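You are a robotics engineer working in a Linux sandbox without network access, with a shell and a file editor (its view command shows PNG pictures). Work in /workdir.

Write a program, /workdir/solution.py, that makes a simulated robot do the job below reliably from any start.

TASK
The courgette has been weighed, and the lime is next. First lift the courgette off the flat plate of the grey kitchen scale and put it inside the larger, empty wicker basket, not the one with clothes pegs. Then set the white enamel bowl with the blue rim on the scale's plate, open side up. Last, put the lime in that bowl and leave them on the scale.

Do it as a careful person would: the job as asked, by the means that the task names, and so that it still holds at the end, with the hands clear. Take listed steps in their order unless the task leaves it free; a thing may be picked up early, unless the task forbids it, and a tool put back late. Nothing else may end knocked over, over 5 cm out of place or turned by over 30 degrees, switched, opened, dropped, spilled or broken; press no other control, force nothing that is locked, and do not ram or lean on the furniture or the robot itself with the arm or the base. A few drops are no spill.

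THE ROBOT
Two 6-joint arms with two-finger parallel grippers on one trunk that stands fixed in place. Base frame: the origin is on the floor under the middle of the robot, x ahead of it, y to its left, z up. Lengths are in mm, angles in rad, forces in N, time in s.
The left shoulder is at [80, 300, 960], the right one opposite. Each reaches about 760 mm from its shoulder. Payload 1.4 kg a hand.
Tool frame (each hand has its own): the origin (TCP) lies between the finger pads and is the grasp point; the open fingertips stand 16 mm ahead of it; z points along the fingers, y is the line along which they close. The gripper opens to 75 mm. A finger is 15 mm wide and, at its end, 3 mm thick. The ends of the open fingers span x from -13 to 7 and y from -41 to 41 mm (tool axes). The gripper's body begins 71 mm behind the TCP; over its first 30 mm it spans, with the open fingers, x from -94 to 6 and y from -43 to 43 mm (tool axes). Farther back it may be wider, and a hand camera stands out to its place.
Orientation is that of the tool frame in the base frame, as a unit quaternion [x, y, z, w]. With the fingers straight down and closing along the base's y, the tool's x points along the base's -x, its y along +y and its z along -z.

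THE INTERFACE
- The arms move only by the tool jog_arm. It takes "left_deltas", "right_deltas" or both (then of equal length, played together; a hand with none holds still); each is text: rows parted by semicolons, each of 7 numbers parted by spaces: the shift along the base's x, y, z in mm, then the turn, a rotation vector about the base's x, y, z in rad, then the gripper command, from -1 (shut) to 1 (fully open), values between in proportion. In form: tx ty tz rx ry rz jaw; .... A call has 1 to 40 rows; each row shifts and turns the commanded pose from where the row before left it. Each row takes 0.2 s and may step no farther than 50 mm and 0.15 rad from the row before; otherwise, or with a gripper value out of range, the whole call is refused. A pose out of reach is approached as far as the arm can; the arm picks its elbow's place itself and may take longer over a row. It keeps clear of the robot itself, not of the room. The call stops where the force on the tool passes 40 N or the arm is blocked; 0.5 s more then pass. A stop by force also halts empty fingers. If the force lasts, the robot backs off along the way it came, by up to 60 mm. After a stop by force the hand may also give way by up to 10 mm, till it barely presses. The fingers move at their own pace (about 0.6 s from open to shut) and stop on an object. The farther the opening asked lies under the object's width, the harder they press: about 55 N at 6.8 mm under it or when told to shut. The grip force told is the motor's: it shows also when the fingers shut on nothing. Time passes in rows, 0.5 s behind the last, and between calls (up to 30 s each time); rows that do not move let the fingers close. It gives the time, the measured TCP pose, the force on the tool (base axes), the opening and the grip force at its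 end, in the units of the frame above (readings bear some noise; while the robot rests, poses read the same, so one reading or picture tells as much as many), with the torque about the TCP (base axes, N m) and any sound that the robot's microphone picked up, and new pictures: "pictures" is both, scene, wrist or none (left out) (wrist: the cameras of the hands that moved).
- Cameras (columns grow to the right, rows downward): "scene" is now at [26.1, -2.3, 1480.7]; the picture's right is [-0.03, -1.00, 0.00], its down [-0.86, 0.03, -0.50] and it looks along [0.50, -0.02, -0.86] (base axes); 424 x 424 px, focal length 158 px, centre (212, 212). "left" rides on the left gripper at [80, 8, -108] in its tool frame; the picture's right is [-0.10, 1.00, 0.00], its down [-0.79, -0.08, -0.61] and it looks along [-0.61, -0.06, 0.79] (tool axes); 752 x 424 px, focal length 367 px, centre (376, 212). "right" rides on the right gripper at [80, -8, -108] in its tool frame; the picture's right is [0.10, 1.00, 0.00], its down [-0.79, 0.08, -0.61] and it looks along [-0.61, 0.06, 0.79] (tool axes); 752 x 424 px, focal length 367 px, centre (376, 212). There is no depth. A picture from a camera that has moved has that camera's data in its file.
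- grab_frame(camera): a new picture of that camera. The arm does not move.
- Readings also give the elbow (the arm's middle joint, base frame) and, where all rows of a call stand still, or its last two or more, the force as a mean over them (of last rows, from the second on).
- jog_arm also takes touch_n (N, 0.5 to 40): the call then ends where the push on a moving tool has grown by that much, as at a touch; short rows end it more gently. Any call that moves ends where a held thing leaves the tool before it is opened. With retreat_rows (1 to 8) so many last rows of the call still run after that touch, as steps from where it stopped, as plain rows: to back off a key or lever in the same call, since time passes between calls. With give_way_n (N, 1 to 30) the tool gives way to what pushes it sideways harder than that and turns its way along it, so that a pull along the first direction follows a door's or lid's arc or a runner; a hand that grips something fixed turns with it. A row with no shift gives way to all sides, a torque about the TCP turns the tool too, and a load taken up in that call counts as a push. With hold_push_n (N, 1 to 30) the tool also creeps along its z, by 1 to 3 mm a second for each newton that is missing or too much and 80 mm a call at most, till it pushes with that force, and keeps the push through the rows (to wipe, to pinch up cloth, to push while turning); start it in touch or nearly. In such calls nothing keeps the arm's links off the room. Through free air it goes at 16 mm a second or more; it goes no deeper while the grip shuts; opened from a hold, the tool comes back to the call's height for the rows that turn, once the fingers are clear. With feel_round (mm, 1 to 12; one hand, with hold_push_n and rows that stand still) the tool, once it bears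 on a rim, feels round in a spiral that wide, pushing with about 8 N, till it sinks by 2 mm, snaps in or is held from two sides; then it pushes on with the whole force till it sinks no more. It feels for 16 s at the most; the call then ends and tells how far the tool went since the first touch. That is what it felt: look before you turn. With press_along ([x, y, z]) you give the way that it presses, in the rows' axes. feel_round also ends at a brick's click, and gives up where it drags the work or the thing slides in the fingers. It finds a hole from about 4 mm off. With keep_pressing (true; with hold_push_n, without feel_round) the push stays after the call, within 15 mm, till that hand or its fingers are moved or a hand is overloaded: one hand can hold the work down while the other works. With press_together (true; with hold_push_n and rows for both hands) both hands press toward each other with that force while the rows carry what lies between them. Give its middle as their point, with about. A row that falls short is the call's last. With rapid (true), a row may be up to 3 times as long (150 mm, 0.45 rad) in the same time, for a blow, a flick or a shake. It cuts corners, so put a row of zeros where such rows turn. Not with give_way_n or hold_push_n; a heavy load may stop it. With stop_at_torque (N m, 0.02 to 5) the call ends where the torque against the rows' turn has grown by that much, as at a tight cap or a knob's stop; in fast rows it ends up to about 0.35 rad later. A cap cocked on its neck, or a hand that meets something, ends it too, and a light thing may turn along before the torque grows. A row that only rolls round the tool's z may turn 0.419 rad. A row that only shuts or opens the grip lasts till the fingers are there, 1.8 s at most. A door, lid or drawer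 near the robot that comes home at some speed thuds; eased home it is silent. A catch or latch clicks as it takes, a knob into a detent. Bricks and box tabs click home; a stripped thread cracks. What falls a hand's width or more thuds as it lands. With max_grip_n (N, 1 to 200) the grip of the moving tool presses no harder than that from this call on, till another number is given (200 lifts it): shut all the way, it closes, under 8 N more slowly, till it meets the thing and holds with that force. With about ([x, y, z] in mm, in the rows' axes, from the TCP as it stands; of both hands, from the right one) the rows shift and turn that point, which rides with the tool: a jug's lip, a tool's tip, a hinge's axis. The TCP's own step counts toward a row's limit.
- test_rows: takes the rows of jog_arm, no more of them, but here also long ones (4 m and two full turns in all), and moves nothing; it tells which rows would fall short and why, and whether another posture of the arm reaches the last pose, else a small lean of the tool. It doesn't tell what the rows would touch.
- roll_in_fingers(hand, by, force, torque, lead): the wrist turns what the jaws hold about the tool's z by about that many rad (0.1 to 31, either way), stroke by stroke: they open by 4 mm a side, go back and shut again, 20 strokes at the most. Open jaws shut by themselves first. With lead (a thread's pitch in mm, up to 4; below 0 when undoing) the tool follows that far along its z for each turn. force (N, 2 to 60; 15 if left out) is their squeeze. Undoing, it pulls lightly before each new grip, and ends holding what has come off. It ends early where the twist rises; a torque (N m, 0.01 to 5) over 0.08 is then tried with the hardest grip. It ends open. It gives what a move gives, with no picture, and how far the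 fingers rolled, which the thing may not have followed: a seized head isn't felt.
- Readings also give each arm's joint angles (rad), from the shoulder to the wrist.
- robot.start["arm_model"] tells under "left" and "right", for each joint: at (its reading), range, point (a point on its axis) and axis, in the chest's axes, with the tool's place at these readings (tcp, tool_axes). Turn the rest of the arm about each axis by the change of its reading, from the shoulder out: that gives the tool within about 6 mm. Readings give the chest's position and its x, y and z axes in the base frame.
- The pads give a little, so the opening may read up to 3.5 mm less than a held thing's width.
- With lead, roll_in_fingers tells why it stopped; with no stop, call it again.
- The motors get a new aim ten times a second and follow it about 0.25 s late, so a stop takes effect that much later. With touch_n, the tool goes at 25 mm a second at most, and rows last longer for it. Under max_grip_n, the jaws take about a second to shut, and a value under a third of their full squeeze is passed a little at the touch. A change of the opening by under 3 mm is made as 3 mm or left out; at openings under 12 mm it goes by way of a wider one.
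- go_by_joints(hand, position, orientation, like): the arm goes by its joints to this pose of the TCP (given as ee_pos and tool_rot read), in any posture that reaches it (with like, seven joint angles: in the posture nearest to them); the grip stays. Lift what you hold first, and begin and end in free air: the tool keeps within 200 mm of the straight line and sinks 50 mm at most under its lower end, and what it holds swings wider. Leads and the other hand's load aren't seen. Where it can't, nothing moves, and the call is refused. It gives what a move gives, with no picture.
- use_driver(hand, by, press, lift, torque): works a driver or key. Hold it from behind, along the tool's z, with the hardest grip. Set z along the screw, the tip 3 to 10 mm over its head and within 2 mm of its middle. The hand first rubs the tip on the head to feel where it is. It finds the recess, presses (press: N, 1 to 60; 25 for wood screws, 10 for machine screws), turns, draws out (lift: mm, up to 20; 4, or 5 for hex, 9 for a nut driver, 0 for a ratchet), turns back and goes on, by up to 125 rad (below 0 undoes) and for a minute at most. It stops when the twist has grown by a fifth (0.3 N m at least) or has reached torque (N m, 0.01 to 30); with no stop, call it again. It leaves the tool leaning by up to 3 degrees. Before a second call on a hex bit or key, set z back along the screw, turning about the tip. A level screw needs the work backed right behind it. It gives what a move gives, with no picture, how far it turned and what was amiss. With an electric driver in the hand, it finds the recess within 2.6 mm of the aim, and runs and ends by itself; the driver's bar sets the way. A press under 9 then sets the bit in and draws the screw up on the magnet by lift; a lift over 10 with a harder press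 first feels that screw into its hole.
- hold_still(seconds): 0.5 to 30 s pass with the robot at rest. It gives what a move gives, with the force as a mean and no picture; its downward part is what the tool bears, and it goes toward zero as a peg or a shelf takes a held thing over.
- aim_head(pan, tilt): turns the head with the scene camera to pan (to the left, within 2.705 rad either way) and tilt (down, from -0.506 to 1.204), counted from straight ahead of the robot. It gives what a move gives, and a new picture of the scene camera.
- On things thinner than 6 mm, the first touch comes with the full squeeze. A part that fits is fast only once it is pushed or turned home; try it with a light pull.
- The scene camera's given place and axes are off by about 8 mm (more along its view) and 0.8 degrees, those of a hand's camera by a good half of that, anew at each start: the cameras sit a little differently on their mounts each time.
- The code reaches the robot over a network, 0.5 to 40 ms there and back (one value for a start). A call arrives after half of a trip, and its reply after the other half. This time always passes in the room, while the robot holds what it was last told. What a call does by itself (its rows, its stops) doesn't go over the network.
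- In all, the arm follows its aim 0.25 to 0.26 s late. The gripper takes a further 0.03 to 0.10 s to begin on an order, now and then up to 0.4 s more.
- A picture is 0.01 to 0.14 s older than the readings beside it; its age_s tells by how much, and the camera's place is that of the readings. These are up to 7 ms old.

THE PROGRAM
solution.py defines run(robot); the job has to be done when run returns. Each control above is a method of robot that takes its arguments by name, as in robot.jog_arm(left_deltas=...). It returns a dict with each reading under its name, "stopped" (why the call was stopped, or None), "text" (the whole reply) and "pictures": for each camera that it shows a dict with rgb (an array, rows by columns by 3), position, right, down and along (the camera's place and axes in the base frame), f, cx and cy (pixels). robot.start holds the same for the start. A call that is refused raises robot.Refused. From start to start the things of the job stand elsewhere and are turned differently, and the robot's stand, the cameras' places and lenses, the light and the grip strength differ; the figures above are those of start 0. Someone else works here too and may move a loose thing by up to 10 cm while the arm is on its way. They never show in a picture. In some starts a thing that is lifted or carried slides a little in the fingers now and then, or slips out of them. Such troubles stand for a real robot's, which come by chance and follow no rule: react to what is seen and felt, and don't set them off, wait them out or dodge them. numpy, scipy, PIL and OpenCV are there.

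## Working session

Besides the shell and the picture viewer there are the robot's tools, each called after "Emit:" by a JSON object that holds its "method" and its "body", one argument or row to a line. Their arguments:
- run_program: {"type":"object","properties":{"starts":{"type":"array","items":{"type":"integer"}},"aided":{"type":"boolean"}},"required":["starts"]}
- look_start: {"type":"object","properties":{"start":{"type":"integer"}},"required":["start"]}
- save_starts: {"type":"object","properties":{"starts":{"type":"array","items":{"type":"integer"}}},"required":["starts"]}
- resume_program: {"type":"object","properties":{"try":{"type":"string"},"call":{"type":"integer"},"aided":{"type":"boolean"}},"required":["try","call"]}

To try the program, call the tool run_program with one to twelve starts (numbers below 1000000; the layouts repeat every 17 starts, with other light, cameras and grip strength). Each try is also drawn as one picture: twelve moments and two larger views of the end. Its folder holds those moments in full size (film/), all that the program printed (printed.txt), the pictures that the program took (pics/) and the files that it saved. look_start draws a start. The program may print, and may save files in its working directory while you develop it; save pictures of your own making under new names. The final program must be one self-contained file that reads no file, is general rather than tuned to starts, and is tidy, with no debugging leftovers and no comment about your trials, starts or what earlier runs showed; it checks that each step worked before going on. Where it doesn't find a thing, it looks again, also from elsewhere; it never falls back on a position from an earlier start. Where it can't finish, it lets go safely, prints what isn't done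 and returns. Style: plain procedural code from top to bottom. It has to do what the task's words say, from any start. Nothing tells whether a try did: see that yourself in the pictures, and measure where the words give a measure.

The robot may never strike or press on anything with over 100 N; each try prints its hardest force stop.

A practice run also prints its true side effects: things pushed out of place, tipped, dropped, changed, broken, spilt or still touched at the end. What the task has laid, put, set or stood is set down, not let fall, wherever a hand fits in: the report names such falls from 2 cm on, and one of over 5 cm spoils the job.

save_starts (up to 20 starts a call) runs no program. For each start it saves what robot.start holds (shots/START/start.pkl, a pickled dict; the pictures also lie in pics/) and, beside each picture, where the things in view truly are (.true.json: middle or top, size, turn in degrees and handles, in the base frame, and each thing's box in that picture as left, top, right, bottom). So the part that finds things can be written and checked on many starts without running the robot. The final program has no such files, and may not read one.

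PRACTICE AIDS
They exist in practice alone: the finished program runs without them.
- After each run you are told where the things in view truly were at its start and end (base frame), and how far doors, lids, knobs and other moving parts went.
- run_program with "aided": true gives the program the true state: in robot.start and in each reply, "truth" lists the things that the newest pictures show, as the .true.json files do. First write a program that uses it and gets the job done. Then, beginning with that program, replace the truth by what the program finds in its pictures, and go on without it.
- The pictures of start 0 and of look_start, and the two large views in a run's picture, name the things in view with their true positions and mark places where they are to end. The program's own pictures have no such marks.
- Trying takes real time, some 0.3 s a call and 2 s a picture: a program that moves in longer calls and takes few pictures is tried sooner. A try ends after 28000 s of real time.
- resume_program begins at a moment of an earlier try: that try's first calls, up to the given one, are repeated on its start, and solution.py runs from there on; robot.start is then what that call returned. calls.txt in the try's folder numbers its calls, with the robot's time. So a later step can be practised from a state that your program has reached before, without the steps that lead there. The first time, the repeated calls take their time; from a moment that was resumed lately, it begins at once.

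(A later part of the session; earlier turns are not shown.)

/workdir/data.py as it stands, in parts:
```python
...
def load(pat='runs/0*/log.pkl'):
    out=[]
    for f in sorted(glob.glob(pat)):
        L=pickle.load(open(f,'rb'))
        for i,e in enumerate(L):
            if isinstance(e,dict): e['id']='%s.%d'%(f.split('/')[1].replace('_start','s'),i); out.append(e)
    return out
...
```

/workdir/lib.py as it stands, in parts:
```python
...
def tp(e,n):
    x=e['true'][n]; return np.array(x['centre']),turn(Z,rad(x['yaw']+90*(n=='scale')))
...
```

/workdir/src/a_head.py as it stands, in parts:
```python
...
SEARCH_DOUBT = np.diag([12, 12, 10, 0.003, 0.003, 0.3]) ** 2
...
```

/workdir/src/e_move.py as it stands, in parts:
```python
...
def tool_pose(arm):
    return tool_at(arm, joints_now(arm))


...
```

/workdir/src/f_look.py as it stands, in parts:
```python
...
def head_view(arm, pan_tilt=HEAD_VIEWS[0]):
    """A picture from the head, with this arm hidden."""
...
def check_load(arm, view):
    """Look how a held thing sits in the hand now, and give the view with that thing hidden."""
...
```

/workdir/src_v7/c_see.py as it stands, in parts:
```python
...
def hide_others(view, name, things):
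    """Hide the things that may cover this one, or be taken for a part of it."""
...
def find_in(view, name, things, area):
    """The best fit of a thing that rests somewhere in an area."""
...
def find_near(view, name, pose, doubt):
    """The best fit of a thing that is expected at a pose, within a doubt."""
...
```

```bash
cd /workdir; cat src/g_task.py src/e_move.py
```

```text
# ---------------------------------------------------------------- picking and placing

def line_up(arm, name, things, grasp):
    """Come up to a thing in stages, looking at each. Gives the corrected grasp, or None."""
    if travel(arm, joints_for(arm, backed_off(grasp, LOOK_FAR))[0], things, stay_over=True) is None:
        return None
    before = things[name]
    check_from_head(arm, name, things)
    grasp, distance = follow(arm, name, grasp, before, things), LOOK_FAR
    if grasp is None:
        return None
    for _ in range(7):
        stand = backed_off(grasp, distance)
        if distance == LOOK_FAR:
            if travel(arm, joints_for(arm, stand)[0], things) is None:
                return None
        else:
            if not slide(arm, stand):
                return None
            settle(arm, joints_for(arm, stand)[0], [3, 3, 5])
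        before, planned = things[name], as_read(arm, grasp)
        moved = check_from_head(arm, name, things) == "moved"
        seen = check_from_hand(arm, name, things)
        grasp = follow(arm, name, grasp, before, things) if seen or moved else None
        if grasp is None:
            return None
        change = np.linalg.norm(as_read(arm, grasp)[0] - planned[0])
        if not seen or change > 40 or angle_between(as_read(arm, grasp)[1], planned[1]) > rad(17):
            if distance == LOOK_NEAR:
                slide(arm, backed_off(tool_pose(arm), LOOK_FAR - LOOK_NEAR))
            distance = LOOK_FAR
        elif distance == LOOK_NEAR and change < 14:
            return grasp
        else:
            distance = LOOK_NEAR
    return None


def between_pads(name, in_hand):
    """The pose of a thing in the tool frame once the pads have pushed it to their middle and squared it."""
    middle, axes = in_hand
    if name == "bowl":
        return in_hand
    if name == "courgette":
        axes = nudged(in_hand, np.r_[0, 0, 0, np.cross(axes[:, 0], unit(axes[:, 0] * [1, 0, 1]))])[1]
    return middle * [1, 0, 1], axes


def pick(arm, name, things, grasp):
    """Grip a thing and lift it. Gives whether it is held."""
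    arm["opening"] = OPENING[name]
    grasp = line_up(arm, name, things, grasp)
    if grasp is None:
        return False
    stand = backed_off(grasp, LOOK_NEAR)
    if np.linalg.norm(np.cross(tool_pose(arm)[0] - stand[0], grasp[1][:, 2])) > 7:
        slide(arm, stand)
    slide(arm, backed_off(grasp, -2), 10)
    short = (grasp[0] - tool_pose(arm)[0]) @ grasp[1][:, 2]
    if 3 < short < 18:
        deeper = joints_for(arm, backed_off(grasp, -min(short, 7)))[0] - joints_for(arm, grasp)[0]
        jog(arm, [aim_of(arm) + deeper], 8)
    if short < 18:
        set_fingers(arm, 0, max_grip_n=GRIP_FORCE[name])
    if holds(arm, name):
        arm["held"] = name, between_pads(name, compose(inverse(tool_pose(arm)), things[name]))
        lift(arm, 42 - min(sag(arm), 0), 9)
    if holds(arm, name):
        check_load(arm, hand_view(arm))
        return True
    let_go(arm, name)
    return False


def let_go(arm, name):
    """Take the push off the hand, open it and draw it out along the fingers."""
    if sag(arm) < -8:
        lift(arm, -5 - sag(arm))
    set_fingers(arm, min(max(RELEASE[name], opening_now(arm) + 16), WIDEST))
    arm["held"] = None
    p, R = backed_off(tool_pose(arm), 25)
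    slide(arm, (p + 12 * Z, R))


def lower(arm, name, target, others):
    """Lower the held thing until it bears on something. Gives how far above the target that is."""
    depths = np.arange(0, 26, 2.0)
    lowered = tool_at(arm, joints_for(arm, target)[0] - np.outer(depths / lever_of(arm, target[0]), RAISE))
    free = np.cumprod(gaps(lowered, hand_balls(opening_now(arm))[TIPS:], others).min(-1) > 4)
    deepest = max(depths[free > 0], default=0)
    # The first way down turns the joints' friction round; from then on the sag tells of a touch.
    top = tool_pose(arm)[0][2]
    lift(arm, -max(top - target[0][2] - 35, 18), 12)
    if top - tool_pose(arm)[0][2] < 3:
        lift(arm, -8, 7)
    free_sag = sag(arm)
    for _ in range(16):
        height = tool_pose(arm)[0][2] - target[0][2]
        if not holds(arm, name) or height < 2 - deepest or free_sag - sag(arm) > (11 if height < 10 else 20):
            break
        lift(arm, -min(max(height - 4, 7), height + deepest), 7)
    return tool_pose(arm)[0][2] - target[0][2]


def hover(arm, name, things, inertia, spot):
    """Carry the held thing to just over where it is to go. Gives the tool pose for setting it down."""
    target = best_place(arm, name, arm["held"][1], without(things, name), tool_pose(arm)[1], inertia, spot)[1]
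    over = None if target is None else travel(arm, joints_for(arm, target)[0], things, stay_over=True)
    if over is None or not holds(arm, name):
        return None
    settle(arm, over, [4, 4, 20])
    return target if holds(arm, name) else None


def put(arm, name, things, spot=None):
    """Set the held thing down at its goal, or at a spot. Gives whether it has."""
    goal, refusals = GOAL[name], 0
    for _ in range(5):
        if not holds(arm, name):
            return False
        target = hover(arm, name, things, 3, spot)
        if target is not None and spot is None:
            seen = check_from_head(arm, goal, things)
            if goal in GOAL and not is_done(goal, things, True):
                return False
            if seen == "moved":
                continue
            if not (check_from_hand(arm, goal, things) or seen):
                # The arm may be in the way: look again from where the thing was taken up.
                if hover(arm, name, things, 3, things[name]) is None or not check_from_head(arm, goal, things):
                    return False
                continue
            target = hover(arm, name, things, 40, spot)
        if target is None:
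            continue
        height = lower(arm, name, target, without(things, name))
        if holds(arm, name) and height < 20 + 10 * refusals:
            things[name] = compose(tool_pose(arm), arm["held"][1])
            let_go(arm, name)
            return True
        refusals += 1
        lift(arm, 50)
    return False


def give_up(arm, name, things):
    """Put a thing that is still held back where it came from, or else down where the hand is."""
    if holds(arm, name) and not put(arm, name, things, things[name]) and holds(arm, name):
        p, R = tool_pose(arm)
        above = compose((p, R), arm["held"][1])[0][2] - HALF_HEIGHT[name] - WORKTOP
        lower(arm, name, (p - above * Z, R), {})
    if arm["held"]:
        let_go(arm, name)


def free_spots(arms, name, things):
    """A few poses on bare worktop beside the scale, as near to both arms as may be."""
    x, y, yaw = combinations([-50, -10], np.arange(-260, 261, 20), rad([-40, 0, 40]) if name == "courgette" else 0)
    spots = rested(name, (things["scale"][0] + np.c_[x, y, 0 * x], turn(Z, yaw)), {})
    view = head_view(arms[0])
    clutter = np.array([view["light"][covered_by(view, name, spot, 10)].std() for spot in zip(*spots)])
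    room = gaps(spots, thing_balls(name), without(things, name), 0).min(-1)
    cost = np.max([lever_of(arm, spots[0]) for arm in arms], 0) + 100 * clutter + shortfall(room, 25, 60)
    return [subset(spots, i) for i in np.argsort(cost)[:4] if np.isfinite(cost[i])]


def choose_arm(arms, name, things):
    """The best way to move a thing on: (cost, arm, spot).

    The spot is None if the arm goes all the way; else it sets the thing down there for the other arm.
    """
    ways = [(best_plan(arm, name, things)[0], arm, None) for arm in arms]
    if min(way[0] for way in ways) > HAND_OVER_COST and "scale" in things:
        for spot in free_spots(arms, name, things):
            for first, second in (arms, arms[::-1]):
                cost = HAND_OVER_COST + best_plan(second, name, things | {name: spot})[0]
                if np.isfinite(cost):
                    ways.append((cost + best_plan(first, name, things, spot)[0], first, spot))
    return min(ways, key=lambda way: way[0])


def move_thing(arms, name, things):
    """One try at taking a thing to its goal, or on its way. Afterwards it has to be found anew."""
    cost, arm, spot = choose_arm(arms, name, things)
    if cost == np.inf:
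        return
    goal = GOAL[name]
    if spot is None and go_over(arm, things[goal][0], things):
        check_from_head(arm, goal, things)
        check_from_hand(arm, goal, things)
    grasp = best_plan(arm, name, things, spot)[1]
    if grasp is not None and pick(arm, name, things, grasp):
        # A bowl that has slid down to its rim in the fingers is not carried off.
        loose = name == "bowl" and inverse(arm["held"][1])[0][2] > HALF_HEIGHT[name] - 11
        if loose or not put(arm, name, things, spot):
            give_up(arm, name, things)
    park(arm, things)
    del things[name]


def is_done(name, things, lenient):
    """Whether a thing is at its goal. Unless lenient, the courgette must lie flat and the bowl stand mid-plate."""
    if name not in things or GOAL[name] not in things:
        return False
    middle, goal = things[name][0], things[GOAL[name]]
    if name == "bowl":
        return np.linalg.norm((middle - placed(goal, PLATE[None])[0])[:2]) < (42 if lenient else 32)
    if name == "courgette" and middle[2] > goal[0][2] + 10 and not lenient:
        return False
    return bool(lies_over(middle, GOAL[name], goal))


def run(robot):
    belief = new_belief()
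    arms = [new_arm(robot, hand, belief) for hand in SIDE]
    for arm in arms:
        clear_view(arm)
    things, tries, let_be = {}, dict.fromkeys(GOAL, 0), set()
    while True:
        things = survey(arms, things)
        to_do = [name for name in GOAL if not is_done(name, things, name in let_be)]
        if not to_do or tries[to_do[0]] == TRIES:
            break
        name = to_do[0]
        tries[name] += 1
        if name in things and GOAL[name] in things:
            move_thing(arms, name, things)
        # What is nearly right is put right, but not again and again, nor once a later step has begun.
        let_be |= {each for each in GOAL if tries[each] >= 3 or each not in to_do}
    for name, goal in GOAL.items():
        if not is_done(name, things, name == "bowl"):
            print(f"Not done: the {name} is not {'on' if name == 'bowl' else 'in'} the {goal}.")


# ---------------------------------------------------------------- moving

def new_arm(robot, hand, belief):
    """The state of an arm.

    sent: the joint readings it was last sent to. held: None, or (name, pose in the tool frame).
    """
    arm = {"robot": robot, "hand": hand, "belief": belief, "reading": robot.start, "opening": WIDEST, "held": None}
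    arm["sent"] = joints_read(arm)
    return arm


def joints_read(arm):
    reading, hand = arm["reading"], arm["hand"]
    pose = np.array(reading[hand + "_ee_pos"]), Rotation.from_quat(reading[hand + "_tool_rot"]).as_matrix()
    return joints_for(arm, pose)[0]


def joints_now(arm):
    return joints_read(arm) + bias(arm)


def aim_of(arm):
    return arm["sent"] + bias(arm)


def tool_pose(arm):
    return tool_at(arm, joints_now(arm))


def as_read(arm, pose):
    """What the robot would read with its tool truly at a pose."""
    return tool_at(arm, joints_for(arm, pose)[0] - bias(arm))


def opening_now(arm):
    return arm["reading"][arm["hand"] + "_opening"]


def holds(arm, name):
    low, high = HELD_WIDTH[name]
    return arm["opening"] == 0 and low < opening_now(arm) < high


def sag(arm):
    """How far the tool reads under its aim; it falls when the hand bears on something."""
    return tool_at(arm, aim_of(arm))[0][2] - tool_pose(arm)[0][2]


def lever_of(arm, point):
    return np.linalg.norm((point - arm_base(arm))[..., :2], axis=-1) - 20


def send_rows(arm, deltas, **options):
    jaw = 2 * arm["opening"] / WIDEST - 1
    rows = [" ".join(f"{value:.5f}" for value in (*delta, jaw)) for delta in deltas]
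    for first in range(0, len(rows), 40):
        options[arm["hand"] + "_deltas"] = ";".join(rows[first:first + 40])
        try:
            arm["reading"] = arm["robot"].jog_arm(**options)
            cut_short = arm["reading"]["stopped"] or "out of reach" in arm["reading"]["text"]
        except arm["robot"].Refused:
            cut_short = True
        if cut_short:
            arm["sent"] = joints_read(arm)
            return False
    return True


def jog(arm, corners, step=35.0):
    """Go through the given joint angles in rows of at most `step` mm. False if it was cut short."""
    corners = np.vstack([arm["sent"], np.clip(corners - bias(arm), JOINT_LOW, JOINT_HIGH)])
    fine = np.linspace(corners[:-1], corners[1:], 20, axis=1).reshape(-1, 6)
    p, R = tool_at(arm, fine)
    rows = np.maximum(np.linalg.norm(np.diff(p, axis=0), axis=1) / step,
                      angle_between(R[1:], R[:-1]) / min(step / 220, 0.13))
    rows = np.r_[0, np.cumsum(rows + 1e-9)]
    pace = np.ones(int(np.ceil(rows[-1])) + 1)
    pace[[0, -1]] = 0.5
    marks = np.r_[0, np.cumsum(pace)] * rows[-1] / pace.sum()
    path = np.stack([np.interp(marks, rows, joint) for joint in fine.T], -1)
    arm["sent"] = path[-1]
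    return send_rows(arm, step_between(tool_at(arm, path[:-1]), tool_at(arm, path[1:])))


def set_fingers(arm, opening, **options):
    arm["opening"] = opening
    send_rows(arm, np.zeros((3, 6)), **options)


def trim(arm):
    """By how much the soft joints rest short of their aim."""
    return np.clip(arm["sent"] - joints_read(arm), -0.05, 0.05)


def settle(arm, q, tolerance):
    """Shift the aim until the tool reads where it should, within a tolerance along each axis."""
    for _ in range(3):
        if np.linalg.norm((tool_pose(arm)[0] - tool_at(arm, q)[0]) / tolerance) < 1:
            break
        if not jog(arm, [q + trim(arm)], 10):
            break


def slide(arm, pose, step=12.0):
    """Move the tool straight to a pose nearby."""
    line = np.linspace(tool_pose(arm)[0], pose[0], 5)[1:]
    return jog(arm, joints_for(arm, (line, np.tile(pose[1], (4, 1, 1))))[0] + trim(arm), step)


def lift(arm, height, step=10.0):
    """Raise (or lower) the hand by the shoulder alone."""
    return jog(arm, [aim_of(arm) + RAISE * height / lever_of(arm, tool_pose(arm)[0])], step)


def travel(arm, goal, things, stay_over=False):
    """Go to the goal's joint angles, raised on the way just enough to clear everything.

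    An empty hand keeps above the height of the things, wherever they may be moved to meanwhile.
    Gives the joint angles at the end, or None if it was cut short.
    """
    balls, droop, ground = hand_balls(max(opening_now(arm), arm["opening"])), 0, WORKTOP + TALLEST
    if arm["held"]:
        name, in_hand = arm["held"]
        load = thing_balls(name)
        balls = np.vstack([balls, np.c_[placed(in_hand, load[:, :3]), load[:, 3]]])
        things = without(things, name)
        if name == "courgette":
            things["basket"] = things["basket"][0] + HANG * Z, things["basket"][1]
        droop, ground = np.clip(sag(arm), 10, 25) / lever_of(arm, tool_pose(arm)[0]), WORKTOP
    start = joints_now(arm)
    length = np.linalg.norm(tool_at(arm, goal)[0] - tool_at(arm, start)[0]) + 150 * abs(goal - start).max()
    path = np.linspace(start, goal, 2 + int(length / 20))
    levels = np.arange(0, 0.6, 0.015)
    raised = tool_at(arm, path[:, None] + levels[:, None] * RAISE)
    tight = gaps(raised, balls, things, ground).min(-1) < HEADROOM
    corners = path + maximum_filter1d((tight * (levels + levels[1])).max(-1), 5)[:, None] * RAISE
    if not stay_over:
        corners = np.vstack([corners, goal])
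    return corners[-1] if jog(arm, corners + droop * RAISE, 25 if arm["held"] else 40) else None


def park(arm, things):
    goal = PARKED * [SIDE[arm["hand"]], 1, 1, 1, 1, 1]
    for _ in range(3):
        if travel(arm, goal, things) is not None:
            break
        lift(arm, 40)
    else:
        return
    # An absolute move at the end, so that the aim kept here is the robot's own again.
    p, R = tool_at(arm, goal - bias(arm))
    try:
        arm["reading"] = arm["robot"].go_by_joints(hand=arm["hand"], position=p.tolist(),
                                                   orientation=Rotation.from_matrix(R).as_quat().tolist())
        arm["sent"] = goal - bias(arm)
    except arm["robot"].Refused:
        pass


def clear_view(arm):
    """Bring a hand up from where it starts, in front of the worktop, and swing it aside."""
    p, R = tool_pose(arm)
    if p[2] < WORKTOP + 68:
        back = p + 30 * unit((arm_base(arm) - p) * [1, 1, 0])
        jog(arm, [joints_for(arm, (point, R))[0] for point in (back, np.r_[back[:2], WORKTOP + 80])])
    jog(arm, [aim_of(arm) + 0.25 * RAISE])
    park(arm, {})
```

```bash
cd /workdir; cat src/d_plan.py; cat lib.py; cat src/dev_log.py
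```

```text
# ---------------------------------------------------------------- planning

def shortfall(value, least, enough):
    """A cost that is 0 from `enough` on, 20 at `least` and infinite below it."""
    return np.where(value < least, np.inf, 20 * (np.maximum(enough - value, 0) / (enough - least))**2)


def backed_off(pose, distance):
    return pose[0] - np.asarray(distance)[..., None] * pose[1][..., 2], pose[1]


def reachable(arm, pose, cost):
    """The candidates that the arm can take, with the cost of coming near its limits added."""
    cost = cost + shortfall(joints_for(arm, pose)[1], 7, 22)
    index = np.flatnonzero(np.isfinite(cost))
    return subset(pose, index), cost[index], index


def grasp_candidates(arm, name, things):
    """Tool poses round a thing, their costs, and the thing's pose once the fingers have shut."""
    middle, axes = things[name]
    if name == "courgette":
        lean, slant, roll, skew, along = combinations(
            rad(np.arange(-42, 43, 3)), rad(np.arange(-55, 56, 5)), rad([90, -90]),
            rad([-14, -7, 0, 7, 14]), [-30, -18, -6, 6, 18])
        shut = turn(Z, skew) @ axes
        R = shut @ turn(X, lean) @ turn(Y, slant) @ turn(Z, roll + np.pi / 2) @ FINGERS_DOWN
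        p = middle + along[:, None] * axes[:, 0]
        cost = (lean / rad(10))**2 + (slant / rad(25))**2 + (skew / rad(6))**2 + ((along + 7) / 7)**2
        return (p, R), cost, (p - along[:, None] * shut[..., 0], shut)
    if name == "bowl":
        around, slant, roll, lean = combinations(
            rad(np.arange(0, 360, 10)), rad(np.arange(-55, 56, 5)), rad([90, -90]), BOWL_LEAN + rad([0, 5, 10]))
        R = turn(Z, around) @ turn(Y, lean) @ turn(X, slant) @ turn(Z, roll) @ FINGERS_DOWN
        p = middle + turn(Z, around) @ [BOWL_RIM - 6.5, 0, HALF_HEIGHT[name] - 20]
        low_lens = np.maximum(85 - (R @ LENS)[:, 2], 0)
        cost = (slant / rad(18))**2 + ((lean - BOWL_LEAN) / rad(3.5))**2 + (low_lens / 15)**2
        R_wall = turn(Z, around) @ turn(Y, BOWL_LEAN) @ turn(X, slant) @ turn(Z, roll) @ FINGERS_DOWN
        return (p, R), cost, compose((p, R), compose(inverse((p, R_wall)), things[name]))
    R, tilt = pointing_at(arm, middle, np.arange(-110, 111, 10))
    p = np.tile(middle, (len(R), 1)) + 2 * R[..., 0]
    cost = (R[:, 2, 1] / 0.15)**2 + (tilt / rad(25))**2 + 8 * (R[..., 1] @ axes[:, 0])**2
    return (p, R), cost, (p - 2 * R[..., 0], np.broadcast_to(axes, R.shape))


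def pointing_at(arm, target, rolls):
    """Tool orientations that lean from the shoulder's side toward a target, and their tilts."""
    toward = target - arm_base(arm)
    bearing, tilt, roll = combinations(
        np.arctan2(toward[1], toward[0]) + rad(np.arange(-60, 61, 10)), rad(np.arange(0, 66, 3)), rad(rolls))
    return turn(Z, bearing) @ turn(Y, -tilt) @ turn(Z, roll) @ FINGERS_DOWN, tilt


def grasps(arm, name, things):
    """All good grasps of a thing: tool poses, costs and the thing's poses in the tool frame."""
    pose, cost, shut = grasp_candidates(arm, name, things)
    ground = things[name][0][2] - HALF_HEIGHT[name]
    if name != "bowl":
        # The lower fingertip may come down to the ground, and has to get past the thing's middle.
        tips = gaps(pose, hand_balls(58)[:4], {}, ground).min(-1)
        rise = np.maximum(-tips, 0) / -pose[1][:, 2, 2]
        pose = backed_off(pose, rise)
        cost = cost + shortfall(16 - rise, 3, 14)
    pose, cost, index = reachable(arm, pose, cost)
    balls = hand_balls(OPENING[name])
    for distance in (0, 25, 50, LOOK_FAR):
        on_way = backed_off(pose, distance)
        around = gaps(on_way, balls, without(things, name))
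        penalty = (shortfall(joints_for(arm, on_way)[1], 2, 8)
                   + shortfall(around[:, TIPS:].min(-1), 3, 18)
                   + shortfall(gaps(on_way, balls[:TIPS], without(things, name, "scale"), 0).min(-1), 2, 14)
                   + shortfall(gaps(on_way, balls, {name: things[name]}, 0).min(-1), 4, 12))
        cost = cost + penalty / 2
    good = np.argsort(cost)[:np.isfinite(cost).sum()]
    pose = subset(pose, good)
    return pose, cost[good], compose(inverse(pose), subset(shut, index[good]))


def place_candidates(arm, name, in_hand, things, spot):
    """Tool poses that set a held thing down, and their costs: at its goal, or at a given spot."""
    if name == "courgette":
        # It is longer than the basket's floor, so it goes in across the corners. It may go
        # in with one end low, and then swivels flat between the pads.
        middle, axes = things["basket"]
        across = np.add.outer([-37, -30, -23, 23, 30, 37], [0, 180]).ravel()
        floor = WORKTOP + FLOOR["basket"]
        if spot is not None:
            (middle, axes), across, floor = spot, [0], spot[0][2] - HALF_HEIGHT[name]
        yaw, spin, dip, high = combinations(
            rad(across), rad(np.arange(-180, 180, 6)), rad([*range(-24, 25, 6), -36, 36, -48, 48]), [0, 8, 15])
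        flat = turn(Z, heading(axes) + yaw)
        R = flat @ turn(Y, dip) @ turn(X, spin) @ in_hand[1].T
        tcp = inverse(in_hand)[0]
        p = (middle * [1, 1, 0] + (floor + HALF_HEIGHT[name] + high)[:, None] * Z
             + apply(flat @ turn(X, spin), tcp))
        cost = ((dip / rad(9))**2 + (high / 5)**2 + (R[:, 2, 1] / 0.25)**2
                + (abs(np.sin(yaw)) - 0.5)**2 * 300 * (spot is None))
        return (p, R), np.where(R[:, 2, 2] < -0.3, cost, np.inf)
    if name == "bowl":
        middle = placed(things["scale"], PLATE[None])[0] + HALF_HEIGHT[name] * Z if spot is None else spot[0]
        yaw, tip, tip_way, near = combinations(
            rad(np.arange(0, 360, 6)), rad([0, 4, 8, 12]), rad(np.arange(0, 360, 45)), [0, 8, 16])
        toward = (arm_base(arm) - middle) * [1, 1, 0]
        centre = middle + np.outer(near, toward / np.linalg.norm(toward)) + np.outer(BOWL_FOOT * np.sin(tip), Z)
        bowl = centre, turn(Z, tip_way) @ turn(X, tip) @ turn(Z, yaw - tip_way)
        return compose(bowl, inverse(in_hand)), (tip / rad(2.5))**2 + (near / 6)**2
    in_bowl = things["bowl"][0] + (FLOOR["bowl"] + HALF_HEIGHT[name] - HALF_HEIGHT["bowl"]) * Z
    middle = in_bowl if spot is None else spot[0]
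    R, tilt = pointing_at(arm, middle, [-60, -40, -20, 0, 20, 40, 60])
    index, near, high = combinations(np.arange(len(R)), [-20, -10, 0, 10, 20], [0, 7, 14])
    toward = (arm_base(arm) - middle) * [1, 1, 0]
    p = middle + np.outer(near, toward / np.linalg.norm(toward)) + np.outer(high, Z) - R[index] @ in_hand[0]
    return (p, R[index]), (R[index, 2, 1] / 0.25)**2 + (tilt[index] / rad(30))**2 + (near / 14)**2 + (high / 5)**2


def best_place(arm, name, in_hand, things, start, inertia, spot=None):
    """The cheapest tool pose for setting a held thing down, as (cost, pose).

    Each radian that the hand has to turn from its orientation `start` costs `inertia`.
    """
    pose, cost, _ = reachable(arm, *place_candidates(arm, name, in_hand, things, spot))
    cost = cost + inertia * angle_between(pose[1], start)
    cheap = np.argsort(cost)[:2500]
    pose, cost = subset(pose, cheap), cost[cheap]
    balls, others = hand_balls(RELEASE[name]), without(things, name)
    for above in (0, 25):
        lifted = pose[0] + above * Z, pose[1]
        cost = cost + (shortfall(gaps(lifted, balls[TIPS:], others).min(-1), 0, 16)
                       + shortfall(gaps(lifted, balls[:TIPS], others).min(-1), -2, 6)) / (1 + above / 25)
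    if not np.isfinite(cost).any():
        return np.inf, None
    return cost.min(), subset(pose, cost.argmin())


def best_plan(arm, name, things, spot=None):
    """The grasp that is cheapest together with the setting down: (cost, tool pose, thing in hand)."""
    pose, cost, in_hand = grasps(arm, name, things)
    best, tried = (np.inf, None, None), set()
    for i in range(len(cost)):
        held = subset(in_hand, i)
        kind = {"lime": 0,
                "bowl": tuple(np.round(held[1][:, 2] * 20)),
                "courgette": tuple(np.round([*held[1][:, 0] * 20, held[0] @ held[1][:, 0] / 12]))}[name]
        if cost[i] >= best[0] or len(tried) == 25:
            break
        if kind not in tried:
            tried.add(kind)
            total = cost[i] + best_place(arm, name, held, things, pose[1][i], 3, spot)[0]
            if total < best[0]:
                best = total, subset(pose, i), held
    return best


def follow(arm, name, grasp, before, things):
    """Keep the grasp if the thing was found about where it was thought to be, else plan anew."""
    shift = things[name][0] - before[0]
    pose, cost, _ = grasps(arm, name, things)
    if len(cost) and np.linalg.norm(shift) < 30:
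        change = np.linalg.norm(pose[0] - grasp[0] - shift, axis=1) / 10 + angle_between(pose[1], grasp[1]) / rad(4)
        best = np.argmin(change + cost / 4)
        if change[best] < 5:
            return subset(pose, best)
    return best_plan(arm, name, things)[1]
from data import *
import time,sys
exec(''.join(open(f'src/{n}.py').read() for n in('a_head','b_geom','c_see','d_plan','e_move','f_look','g_task')))
np.set_printoptions(precision=1,suppress=True,linewidth=170)
def tp(e,n):
    x=e['true'][n]; return np.array(x['centre']),turn(Z,rad(x['yaw']+90*(n=='scale')))
def tthings(e): return {n:tp(e,n) for n in e['true']}
def dyaw(a,b,n): 
    m=360 if n=='courgette' else 180
    return 0 if n=='bowl' else (np.degrees(heading(a[1])-heading(b[1]))+m/2)%m-m/2
def dots(im,view,name,pose,col=(0,0,255),k=1,o=(0,0),r=1):
    c,rw,d=project(view,outline(view,name,pose)[0])
    for a,b,z in zip(c,rw,d):
        if z>10: cv2.circle(im,(int(((a+.5-o[0])*k-.5)*16),int(((b+.5-o[1])*k-.5)*16)),int(r*16),col,-1,cv2.LINE_AA,4)
def tool(e): r=e['reading']; h=e['hand']; return np.array(r[h+'_ee_pos']),Rotation.from_quat(r[h+'_tool_rot']).as_matrix()
def resid(v,n,p,reach=8):
    pts,out=outline(v,n,p); pace=.5 if v['near'] else 1.2; k=int(reach/pace)
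    off=pace*np.arange(-k-6,k+7); st=np.nan_to_num(edges(v,n,pts,out,off,3)); off=off[6:-6]
    return np.where(st.max(-1)>.25,off[st.argmax(-1)],np.nan)


# ---------------------------------------------------------------- DEV
import copy, pickle, traceback, sys
np.set_printoptions(precision=0,suppress=True,linewidth=170)
NAMES={'courgette':'courgette','mending basket':'basket','enamel bowl':'bowl','lime':'lime','kitchen scale':'scale'}
LOG=[]; TXT=[]; TRUE={}; CUR={'name':None,'pic':None}
def say(*a): TXT.append(' '.join(str(x) for x in a))
def note_truth(r):
    for x in r.get('truth',[]):
        if x['name'] in NAMES: TRUE[NAMES[x['name']]]=x
def iv(v): return '['+' '.join('%d'%round(x) for x in v)+']'
def tstr(*ns): return ' '.join('%s%s y%d t%d'%(n[:2],iv(TRUE[n]['centre']),TRUE[n]['yaw'],TRUE[n]['tilt']) for n in ns if n in TRUE)
def err(n,p): return n[:2]+(iv(p[0]-TRUE[n]['centre']) if n in TRUE else iv(p[0]))
def wrap(fn,pre=None,post=None):
    f=globals()[fn]
    def g(*a,**k):
        if pre: pre(*a,**k)
        r=f(*a,**k)
        if post: post(r,*a,**k)
        return r
    globals()[fn]=g
def callers(k=2):
    f=sys._getframe(2); n=[]
    while f and len(n)<k:
        if f.f_code.co_name not in('g','jog','send_rows','<lambda>'): n.append(f.f_code.co_name)
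        f=f.f_back
    return '<'.join(n)
def _sent(ok,arm,deltas,**k):
    r=arm['reading']; note_truth(r); p,R=tool_pose(arm); h=arm['hand']
    say('%5.1f'%r['time'],h[0],callers(),len(deltas),iv(p),'lag',iv(p-tool_at(arm,aim_of(arm))[0]),'op',r[h+'_opening'],'%.0f'%r[h+'_gripper_force'],tstr(CUR['name']),'' if ok else 'STOP '+str(r['stopped'])[:70])
wrap('send_rows',post=_sent)
def _mv(arms,name,things): CUR['name']=name; say('=== move',name)
wrap('move_thing',pre=_mv)
wrap('survey',post=lambda r,*a:(say('SURVEY',*[err(n,r[n]) for n in r]),say('    true',tstr(*TRUE))))
def desc(R): return 'tilt %2.0f lean %3.0f slant %3.0f'%(np.degrees(np.arccos(-R[2,2])),np.degrees(np.arcsin(R[2,1])),np.degrees(np.arctan2(-R[2,0],-R[2,2])))
wrap('best_plan',post=lambda r,arm,name,*a:say('  plan',arm['hand'],name,'%.1f'%r[0],*((iv(r[1][0]),desc(r[1][1])) if r[1] else ())))
wrap('choose_arm',post=lambda r,*a:say('  CHOSE %.1f'%r[0],r[1]['hand'],'RELAY '+iv(r[2][0]) if r[2] else ''))
wrap('follow',post=lambda r,*a:say('  follow',*((iv(r[0]),desc(r[1])) if r else (None,))))
wrap('lower',pre=lambda arm,name,t,*a:say('  lower to',iv(t[0]),desc(t[1]),'thing at',iv(compose(t,arm['held'][1])[0]),'held err',err(name,compose(tool_pose(arm),arm['held'][1]))),post=lambda r,arm,name,*a:say('  lowered %.0f'%r,'held err',err(name,compose(tool_pose(arm),arm['held'][1])),tstr(name,GOAL[name])))
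def _fit(kind):
    def post(r,view,name,*a):
        who=callers(1)
        if who!='check_grip' and (kind!='any' or (who=='find_missing' and r['merit']<LEAST_MERIT[name]+.1)): say('   ',kind,'hand' if view['near'] else 'head',err(name,r['pose']),'y%.0f t%.0f agr %.2f mer %.2f'%(np.degrees(heading(r['pose'][1])),np.degrees(np.arccos(min(1,r['pose'][1][2,2]))),r['agrees'],r['merit']))
        CUR['fit']=r
        LOG[-1]['fits'].append(dict(kind=kind,who=who,name=name,fit=r,hidden=np.packbits(view['hidden']),camera=view['camera'],args=copy.deepcopy(a)))
    return post
wrap('find_near',post=_fit('near')); wrap('find_in',post=_fit('any'))
wrap('check_from_head',post=lambda r,arm,name,things:r=='there' or say('    head says',r,err(name,things[name])))
wrap('note',post=lambda r,b,v,name,fit,things:callers(1)=='check_from_head' and say('    NOTED',err(name,things[name]),'%.2f %.2f'%(fit['agrees'],fit['merit'])))
wrap('check_from_hand',post=lambda r,arm,name,things:say('    hand',r,'bias',iv(10*np.degrees(bias(arm))),*[err(n,things[n]) for n in resting(arm,things)]))
wrap('renew_doubt',pre=lambda b,name,*a:callers(1)=='learn' and say('    SURPRISE',name))
def _grip0(arm,view): CUR['held']=arm['held'][1]
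def _grip(r,arm,view):
    n,h=arm['held']; p=compose(tool_pose(arm),h)
    say('    grip',err(n,p),'y%.0f'%np.degrees(heading(p[1])),'t%.0f dip%.0f'%(np.degrees(np.arccos(min(1,p[1][2,2]))),np.degrees(np.arcsin(p[1][2,0]))),'in hand',iv(h[0]),'was',iv(CUR['held'][0]),'turned %.0f'%np.degrees(angle_between(h[1],CUR['held'][1])),'mer',*['%.2f'%f['fit']['merit'] for f in LOG[-1]['fits']],tstr(n))
wrap('check_grip',pre=_grip0,post=_grip); wrap('check_swivel',pre=_grip0,post=_grip); wrap('look_into_basket',post=lambda r,arms,t:say('    LOOKED',err('courgette',t['courgette']) if 'courgette' in t else None,'agr %.2f mer %.2f'%(CUR['fit']['agrees'],CUR['fit']['merit']),tstr('courgette')))
def _view(r,arm,*a):
    LOG.append(dict(kind='close' if r['near'] else 'head',who=callers(1),pic=CUR['pic'],true=dict(TRUE),fits=[],arm=copy.deepcopy({k:v for k,v in arm.items() if k not in('robot','reading')}),reading={k:v for k,v in arm['reading'].items() if k not in('pictures','text','truth')}))
wrap('view_of',pre=lambda pic,*a:CUR.update(pic=pic)); wrap('head_view',post=_view); wrap('hand_view',post=_view)
class Spy:
    def __init__(s,r): s.r=r
    def __getattr__(s,n):
        f=getattr(s.r,n)
        if n not in('aim_head','grab_frame'): return f
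        def g(**k):
            r=f(**k); note_truth(r); return r
        return g
_run=run
def run(robot):
    note_truth(robot.start)
    try: _run(Spy(robot))
    except Exception: say(traceback.format_exc()); print('CRASH',traceback.format_exc()[-400:])
    open('log.txt','w').write('\n'.join(TXT)+'\n'); pickle.dump(LOG,open('log.pkl','wb'))
```

```bash
cd /workdir; python show.py 024s3014.3 024s41232.5 024s41233.3 026s3006.43 027s3011.6 024s41230.3
```

```text
(no output)
```

View /workdir/pics/m.png

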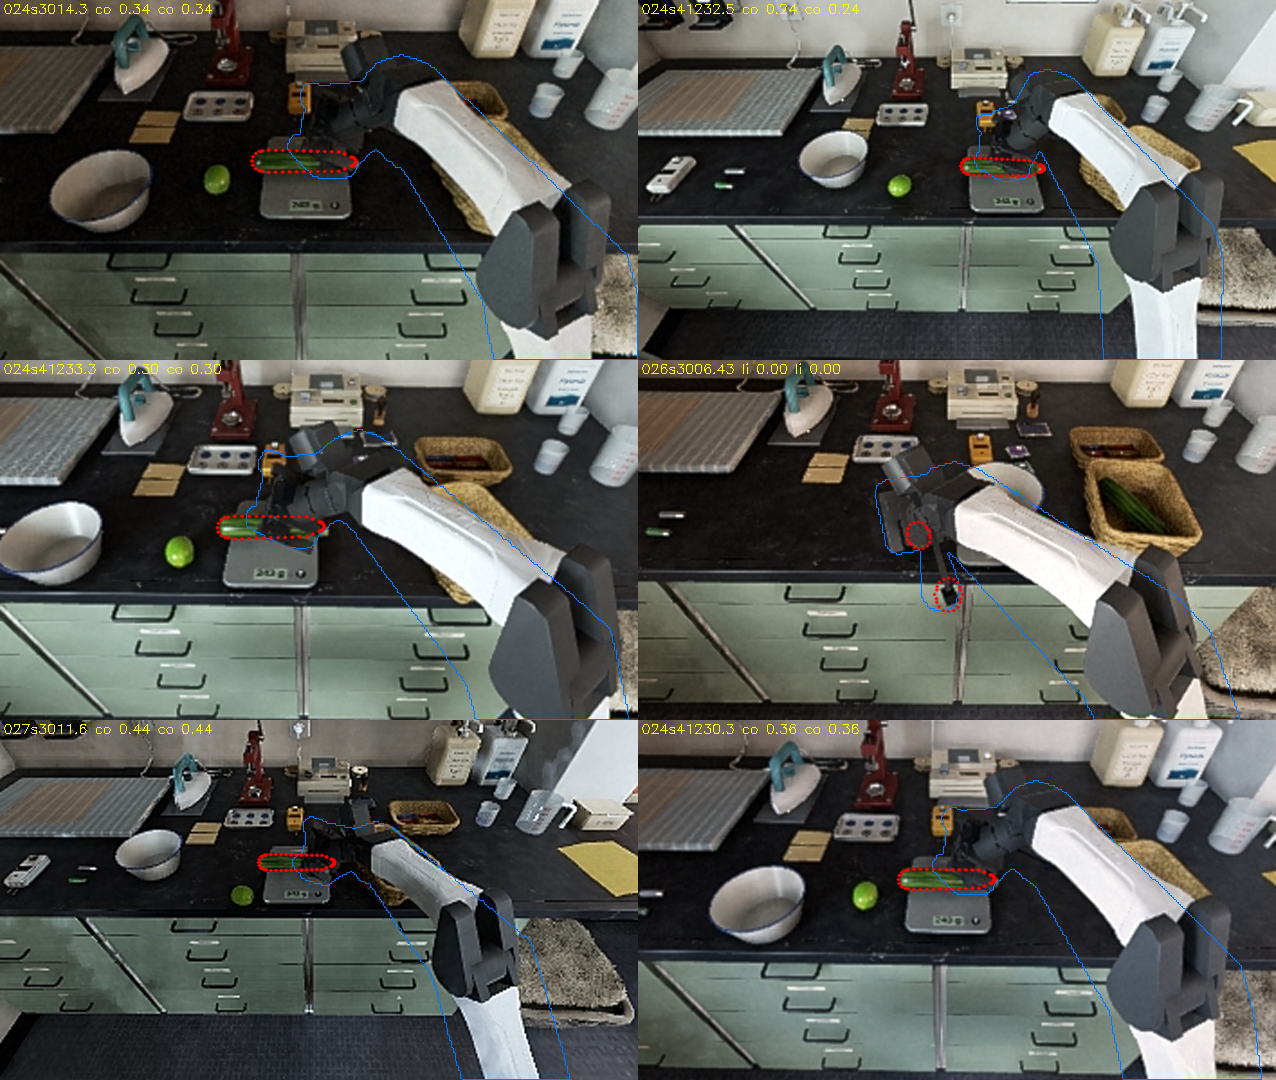

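```bash
cd /workdir; cat t_disp.py; cat data.py; sed -n 1,40p runs/027_start3011/log.txt | cut -c1-170
cat > t_nb2.py <<'E'
from lib import *
import lib, copy
from multiprocessing import Pool
cv2.setNumThreads(1)
D=[e for e in load(sys.argv[1]) if e.get('who')=='check_from_head' and any(f['kind']=='any' for f in e['fits'])]
def one(i):
    e=D[i]; f=[f for f in e['fits'] if f['kind']=='any'][-1]; th=copy.deepcopy(f['args'][0])
    class Rb:
        def aim_head(s,**k): return {'pictures':{'scene':e['pic']}}
    arm=dict(copy.deepcopy(e['arm']),reading=e['reading'],robot=Rb())
    view=check_load(arm,head_view(arm)); out=[]
    for n in ('basket','bowl'):
        if n in th and n!=f['name'] and np.linalg.norm(th[n][0]-tool_pose(arm)[0])<450:
            a=find_near(hide_others(view,n,th),n,th[n],SEARCH_DOUBT); b=find_in(view,n,th,(th[n][0],135,135))
            d=lambda x:np.linalg.norm((x['pose'][0]-th[n][0])[:2])
            tr=np.linalg.norm((tp(e,n)[0]-th[n][0])[:2]) if n in e['true'] else -1
            if max(d(a),d(b))>16 and max(a['agrees'],b['agrees'])>.22 or tr>18: out.append('%-12s %s for %s true move %3.0f | near d%3.0f %.2f %.2f | any d%3.0f %.2f %.2f'%(e['id'],n[:2],f['name'][:2],tr,d(a),a['agrees'],a['merit'],d(b),b['agrees'],b['merit']))
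    return out
with Pool(2) as P: R=P.map(one,range(len(D)))
for r in R:
    for x in r: print(x)
E
python t_nb2.py 'runs/02[467]*/log.pkl'
```

```text
from plan_test import *
from multiprocessing import Pool
def job(s):
    out=[]
    for moved,name in(('basket','courgette'),('bowl','bowl'),('lime','lime')):
        row=''
        for a in range(0,360,45):
            T=stage(s,name); d=turn(Z,rad(a))@[100,0,0]; T[moved]=(T[moved][0]+d,T[moved][1])
            balls=thing_balls(moved) if moved!='basket' else np.c_[ring(*TOP_EDGE['basket'])[0]*[.9,.9,0]-[0,0,35],np.zeros(48)]
            clash=gaps(T[moved],balls,without(T,moved),0).min()<3 or T[moved][0][0]<400+{'basket':60,'bowl':50,'lime':15}[moved]
            row+='  - ' if clash else '%3.0f '%min(best_plan(a,name,T)[0] for a in arms())
        out.append(row)
    return '%2d '%s+' | '.join(out)
if __name__=='__main__':
    with Pool(2) as p: print('\n'.join(p.map(job,range(17))))
import pickle,glob,cv2,numpy as np
def load(pat='runs/0*/log.pkl'):
    out=[]
    for f in sorted(glob.glob(pat)):
        L=pickle.load(open(f,'rb'))
        for i,e in enumerate(L):
            if isinstance(e,dict): e['id']='%s.%d'%(f.split('/')[1].replace('_start','s'),i); out.append(e)
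    return out
def sheet(ims,cols,name='pics/m.png'):
    H=max(i.shape[0] for i in ims);W=max(i.shape[1] for i in ims)
    ims=[cv2.copyMakeBorder(i,0,H-i.shape[0],0,W-i.shape[1],0) for i in ims]
    while len(ims)%cols: ims.append(ims[0]*0)
    cv2.imwrite(name,np.vstack([np.hstack(ims[i:i+cols]) for i in range(0,len(ims),cols)]))
def label(im,t): cv2.putText(im,t,(3,13),0,.45,(0,255,255),1); return im
  1.8 l clear_view<run 6 [369 298 1000] lag [1 0 -4] op 74.9 0  
  3.1 l clear_view<run 4 [351 296 1073] lag [3 -1 -1] op 74.9 0  
  6.1 l travel<park 12 [153 625 1085] lag [2 0 -4] op 74.9 0  
  8.6 r clear_view<run 6 [276 -302 1001] lag [-1 -1 -4] op 74.9 0  
  9.7 r clear_view<run 3 [262 -301 1051] lag [2 1 -2] op 74.9 0  
 12.7 r travel<park 12 [151 -620 1089] lag [1 5 0] op 74.9 0  
SURVEY ba[-12 -10 0] bo[-5 -14 0] sc[-11 -10 0] co[-10 -6 0] li[-7 -10 0]
    true co[650 43 966] y-90 t0 ba[635 -298 965] y30 t0 bo[676 450 961] y3 t0 li[546 179 948] y-113 t0 sc[640 43 934] y-90 t0
=== move courgette
  plan left courgette inf
  plan right courgette 47.5 [637 15 969] tilt 59 lean -27 slant  55
  plan right courgette 18.2 [549 -107 948] tilt 30 lean   0 slant  30
  plan left courgette 28.5 [639 46 968] tilt 54 lean  24 slant  50
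  plan left courgette inf
  plan right courgette 17.4 [561 -127 948] tilt 26 lean   6 slant  25
  plan left courgette 30.6 [639 46 968] tilt 54 lean  24 slant  50
  plan left courgette inf
  plan right courgette 18.3 [589 -107 948] tilt 35 lean   6 slant  35
  plan left courgette 35.7 [640 58 968] tilt 54 lean  24 slant  50
  plan left courgette inf
  plan right courgette 18.7 [589 -127 948] tilt 36 lean   9 slant  35
  plan left courgette 37.0 [639 59 970] tilt 51 lean  27 slant  45
  plan left courgette inf
  CHOSE 47.5 right 
 33.5 r travel<go_over 16 [552 -271 1114] lag [-1 -2 0] op 74.9 0 co[650 43 966] y-90 t0 
    near head ba[-16 -8 4] y29 t0 agr 0.60 mer 0.54
    near hand sc[-11 -10 0] y-0 t0 agr 0.00 mer 0.00
    near hand ba[7 9 10] y30 t2 agr 0.49 mer 0.45
    hand True bias [-6 0 6 10 -14 8] ba[-3 -5 0] bo[3 -5 0] sc[-4 -5 0] co[-2 -1 0] li[0 -5 0]
  plan right courgette 51.5 [644 21 969] tilt 59 lean -27 slant  55
 41.6 r travel<line_up 27 [608 -36 1016] lag [1 -4 9] op 74.9 0 co[650 43 966] y-90 t0 
    near head co[-1 -2 0] y-91 t0 agr 0.54 mer 0.53
    near hand sc[4 -11 -4] y0 t1 agr 0.32 mer 0.21
    near hand co[-1 11 -3] y-91 t1 agr 0.65 mer 0.54
    hand True bias [-1 -4 4 13 -19 6] ba[-19 -97 0] bo[6 -6 0] sc[-1 -7 0] co[-1 0 -1] li[2 -5 0]
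  follow [646 21 968] tilt 59 lean -27 slant  55
 44.9 r slide<line_up 5 [627 -14 989] lag [2 -9 9] op 74.9 0 co[650 43 966] y-90 t0 
 45.9 r settle<line_up 2 [628 -10 990] lag [4 -9 10] op 74.9 0 co[650 43 966] y-90 t0 
    near head co[1 -2 0] y-91 t0 agr 0.45 mer 0.44
    near hand sc[8 -7 -1] y-0 t1 agr 0.16 mer 0.02
024s3013.29  bo for li true move  -1 | near d 18 1.00 0.99 | any d 21 1.00 1.00
024s3013.31  bo for li true move  -1 | near d 19 1.00 0.99 | any d 22 1.00 1.00
024s3014.3   ba for co true move  -1 | near d  3 0.19 0.13 | any d144 0.34 0.30
024s3014.5   ba for co true move  -1 | near d  1 0.31 0.25 | any d143 0.44 0.40
024s3014.13  bo for sc true move  -1 | near d  0 0.00 0.00 | any d123 0.22 0.16
024s3015.21  ba for bo true move  -1 | near d  5 0.08 0.08 | any d 34 0.22 0.22
024s3017.5   ba for co true move  -1 | near d 10 0.16 0.03 | any d 72 0.28 0.20
024s3017.14  ba for sc true move  -1 | near d 19 0.88 0.82 | any d 21 0.89 0.83
024s3017.14  bo for sc true move  -1 | near d 17 0.25 0.24 | any d 91 0.35 0.29
024s3017.21  ba for sc true move  -1 | near d 16 0.88 0.82 | any d 18 0.89 0.83
024s3017.24  ba for sc true move  -1 | near d 15 0.88 0.83 | any d 18 0.89 0.83
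024s3017.26  ba for bo true move  -1 | near d 16 0.88 0.82 | any d 18 0.89 0.83
024s3017.28  ba for bo true move  -1 | near d 14 0.89 0.83 | any d 17 0.89 0.84
024s3017.30  ba for bo true move  -1 | near d 14 0.88 0.83 | any d 17 0.89 0.83
024s3017.40  ba for bo true move  -1 | near d 13 0.89 0.83 | any d 16 0.89 0.84
024s41230.3  ba for co true move  -1 | near d 35 0.26 0.18 | any d 37 0.28 0.25
024s41230.5  ba for co true move  -1 | near d 33 0.35 0.28 | any d 57 0.36 0.29
024s41230.14 bo for sc true move  -1 | near d  0 0.00 0.00 | any d112 0.27 0.19
024s41231.13 ba for co true move  -1 | near d  1 0.29 0.26 | any d 31 0.31 0.29
024s41232.3  ba for co true move  -1 | near d 30 0.24 0.21 | any d 56 0.24 0.22
024s41232.5  ba for co true move  -1 | near d 14 0.31 0.31 | any d 32 0.34 0.32
024s41232.25 bo for li true move  -1 | near d  0 0.00 0.00 | any d 96 0.24 0.20
024s41232.27 bo for li true move  -1 | near d  3 0.27 0.27 | any d 19 0.29 0.29
024s41233.3  ba for co true move  -1 | near d 30 0.28 0.22 | any d 54 0.30 0.24
024s41233.5  ba for co true move  -1 | near d 31 0.30 0.21 | any d 40 0.31 0.22
024s41234.3  ba for co true move  -1 | near d  3 0.21 0.15 | any d 45 0.23 0.19
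024s41234.5  ba for co true move  -1 | near d  2 0.29 0.23 | any d 51 0.29 0.26
024s41235.3  ba for co true move  -1 | near d 17 0.18 0.15 | any d197 0.39 0.30
024s41235.5  ba for co true move  -1 | near d  2 0.23 0.18 | any d198 0.40 0.26
024s41235.11 ba for co true move  -1 | near d  6 0.14 0.14 | any d196 0.39 0.30
024s41235.13 ba for co true move  -1 | near d  2 0.21 0.16 | any d195 0.39 0.28
024s41235.21 bo for sc true move  -1 | near d  0 0.00 0.00 | any d195 0.29 0.20
024s41235.33 bo for li true move  -1 | near d 14 0.89 0.89 | any d 16 0.89 0.89
024s41235.35 bo for li true move  -1 | near d 17 0.93 0.93 | any d 19 0.93 0.93
024s41236.3  bo for co true move  -1 | near d 15 0.99 0.99 | any d 16 1.00 0.99
024s41236.13 bo for sc true move  -1 | near d  0 0.00 0.00 | any d100 0.23 0.16
026s3006.3   ba for co true move  47 | near d 17 0.09 0.07 | any d 54 0.06 0.06
026s3006.5   ba for co true move  48 | near d 18 0.10 0.07 | any d158 0.31 0.28
026s3006.14  ba for sc true move   8 | near d 15 0.85 0.78 | any d 19 0.85 0.78
026s3006.41  ba for li true move   5 | near d  1 0.54 0.43 | any d132 0.67 0.51
026s3006.43  ba for li true move   7 | near d 18 0.68 0.56 | any d 24 0.71 0.58
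026s3006.46  ba for bo true move   8 | near d  5 0.14 0.11 | any d136 0.33 0.31
027s3005.3   ba for co true move   8 | near d  3 0.25 0.16 | any d 33 0.31 0.24
027s3005.3   bo for co true move  16 | near d 16 0.99 0.99 | any d 18 1.00 0.99
027s3005.5   ba for co true move  10 | near d  1 0.27 0.18 | any d 31 0.36 0.24
027s3005.5   bo for co true move  16 | near d 17 0.99 0.99 | any d 19 0.99 0.99
027s3005.11  ba for co true move  11 | near d  2 0.19 0.16 | any d 60 0.22 0.18
027s3005.11  bo for co true move  18 | near d 18 0.99 0.99 | any d 20 1.00 0.99
027s3005.13  ba for co true move  13 | near d  2 0.27 0.19 | any d 31 0.33 0.24
027s3005.13  bo for co true move  20 | near d 20 0.99 0.98 | any d 22 0.99 0.99
027s3005.21  ba for sc true move  12 | near d 13 0.79 0.68 | any d 17 0.79 0.69
027s3005.21  bo for sc true move  17 | near d  0 0.00 0.00 | any d182 0.24 0.18
027s3005.29  bo for sc true move  15 | near d  0 0.00 0.00 | any d192 0.23 0.16
027s3011.4   ba for co true move  99 | near d 14 0.10 -0.05 | any d 86 0.18 0.17
027s3011.6   ba for co true move 107 | near d 13 0.13 -0.03 | any d145 0.39 0.30
027s3011.31  bo for sc true move   4 | near d  0 0.00 0.00 | any d182 0.23 0.16
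027s3011.43  bo for li true move   8 | near d  6 0.66 0.62 | any d 16 0.69 0.65
```

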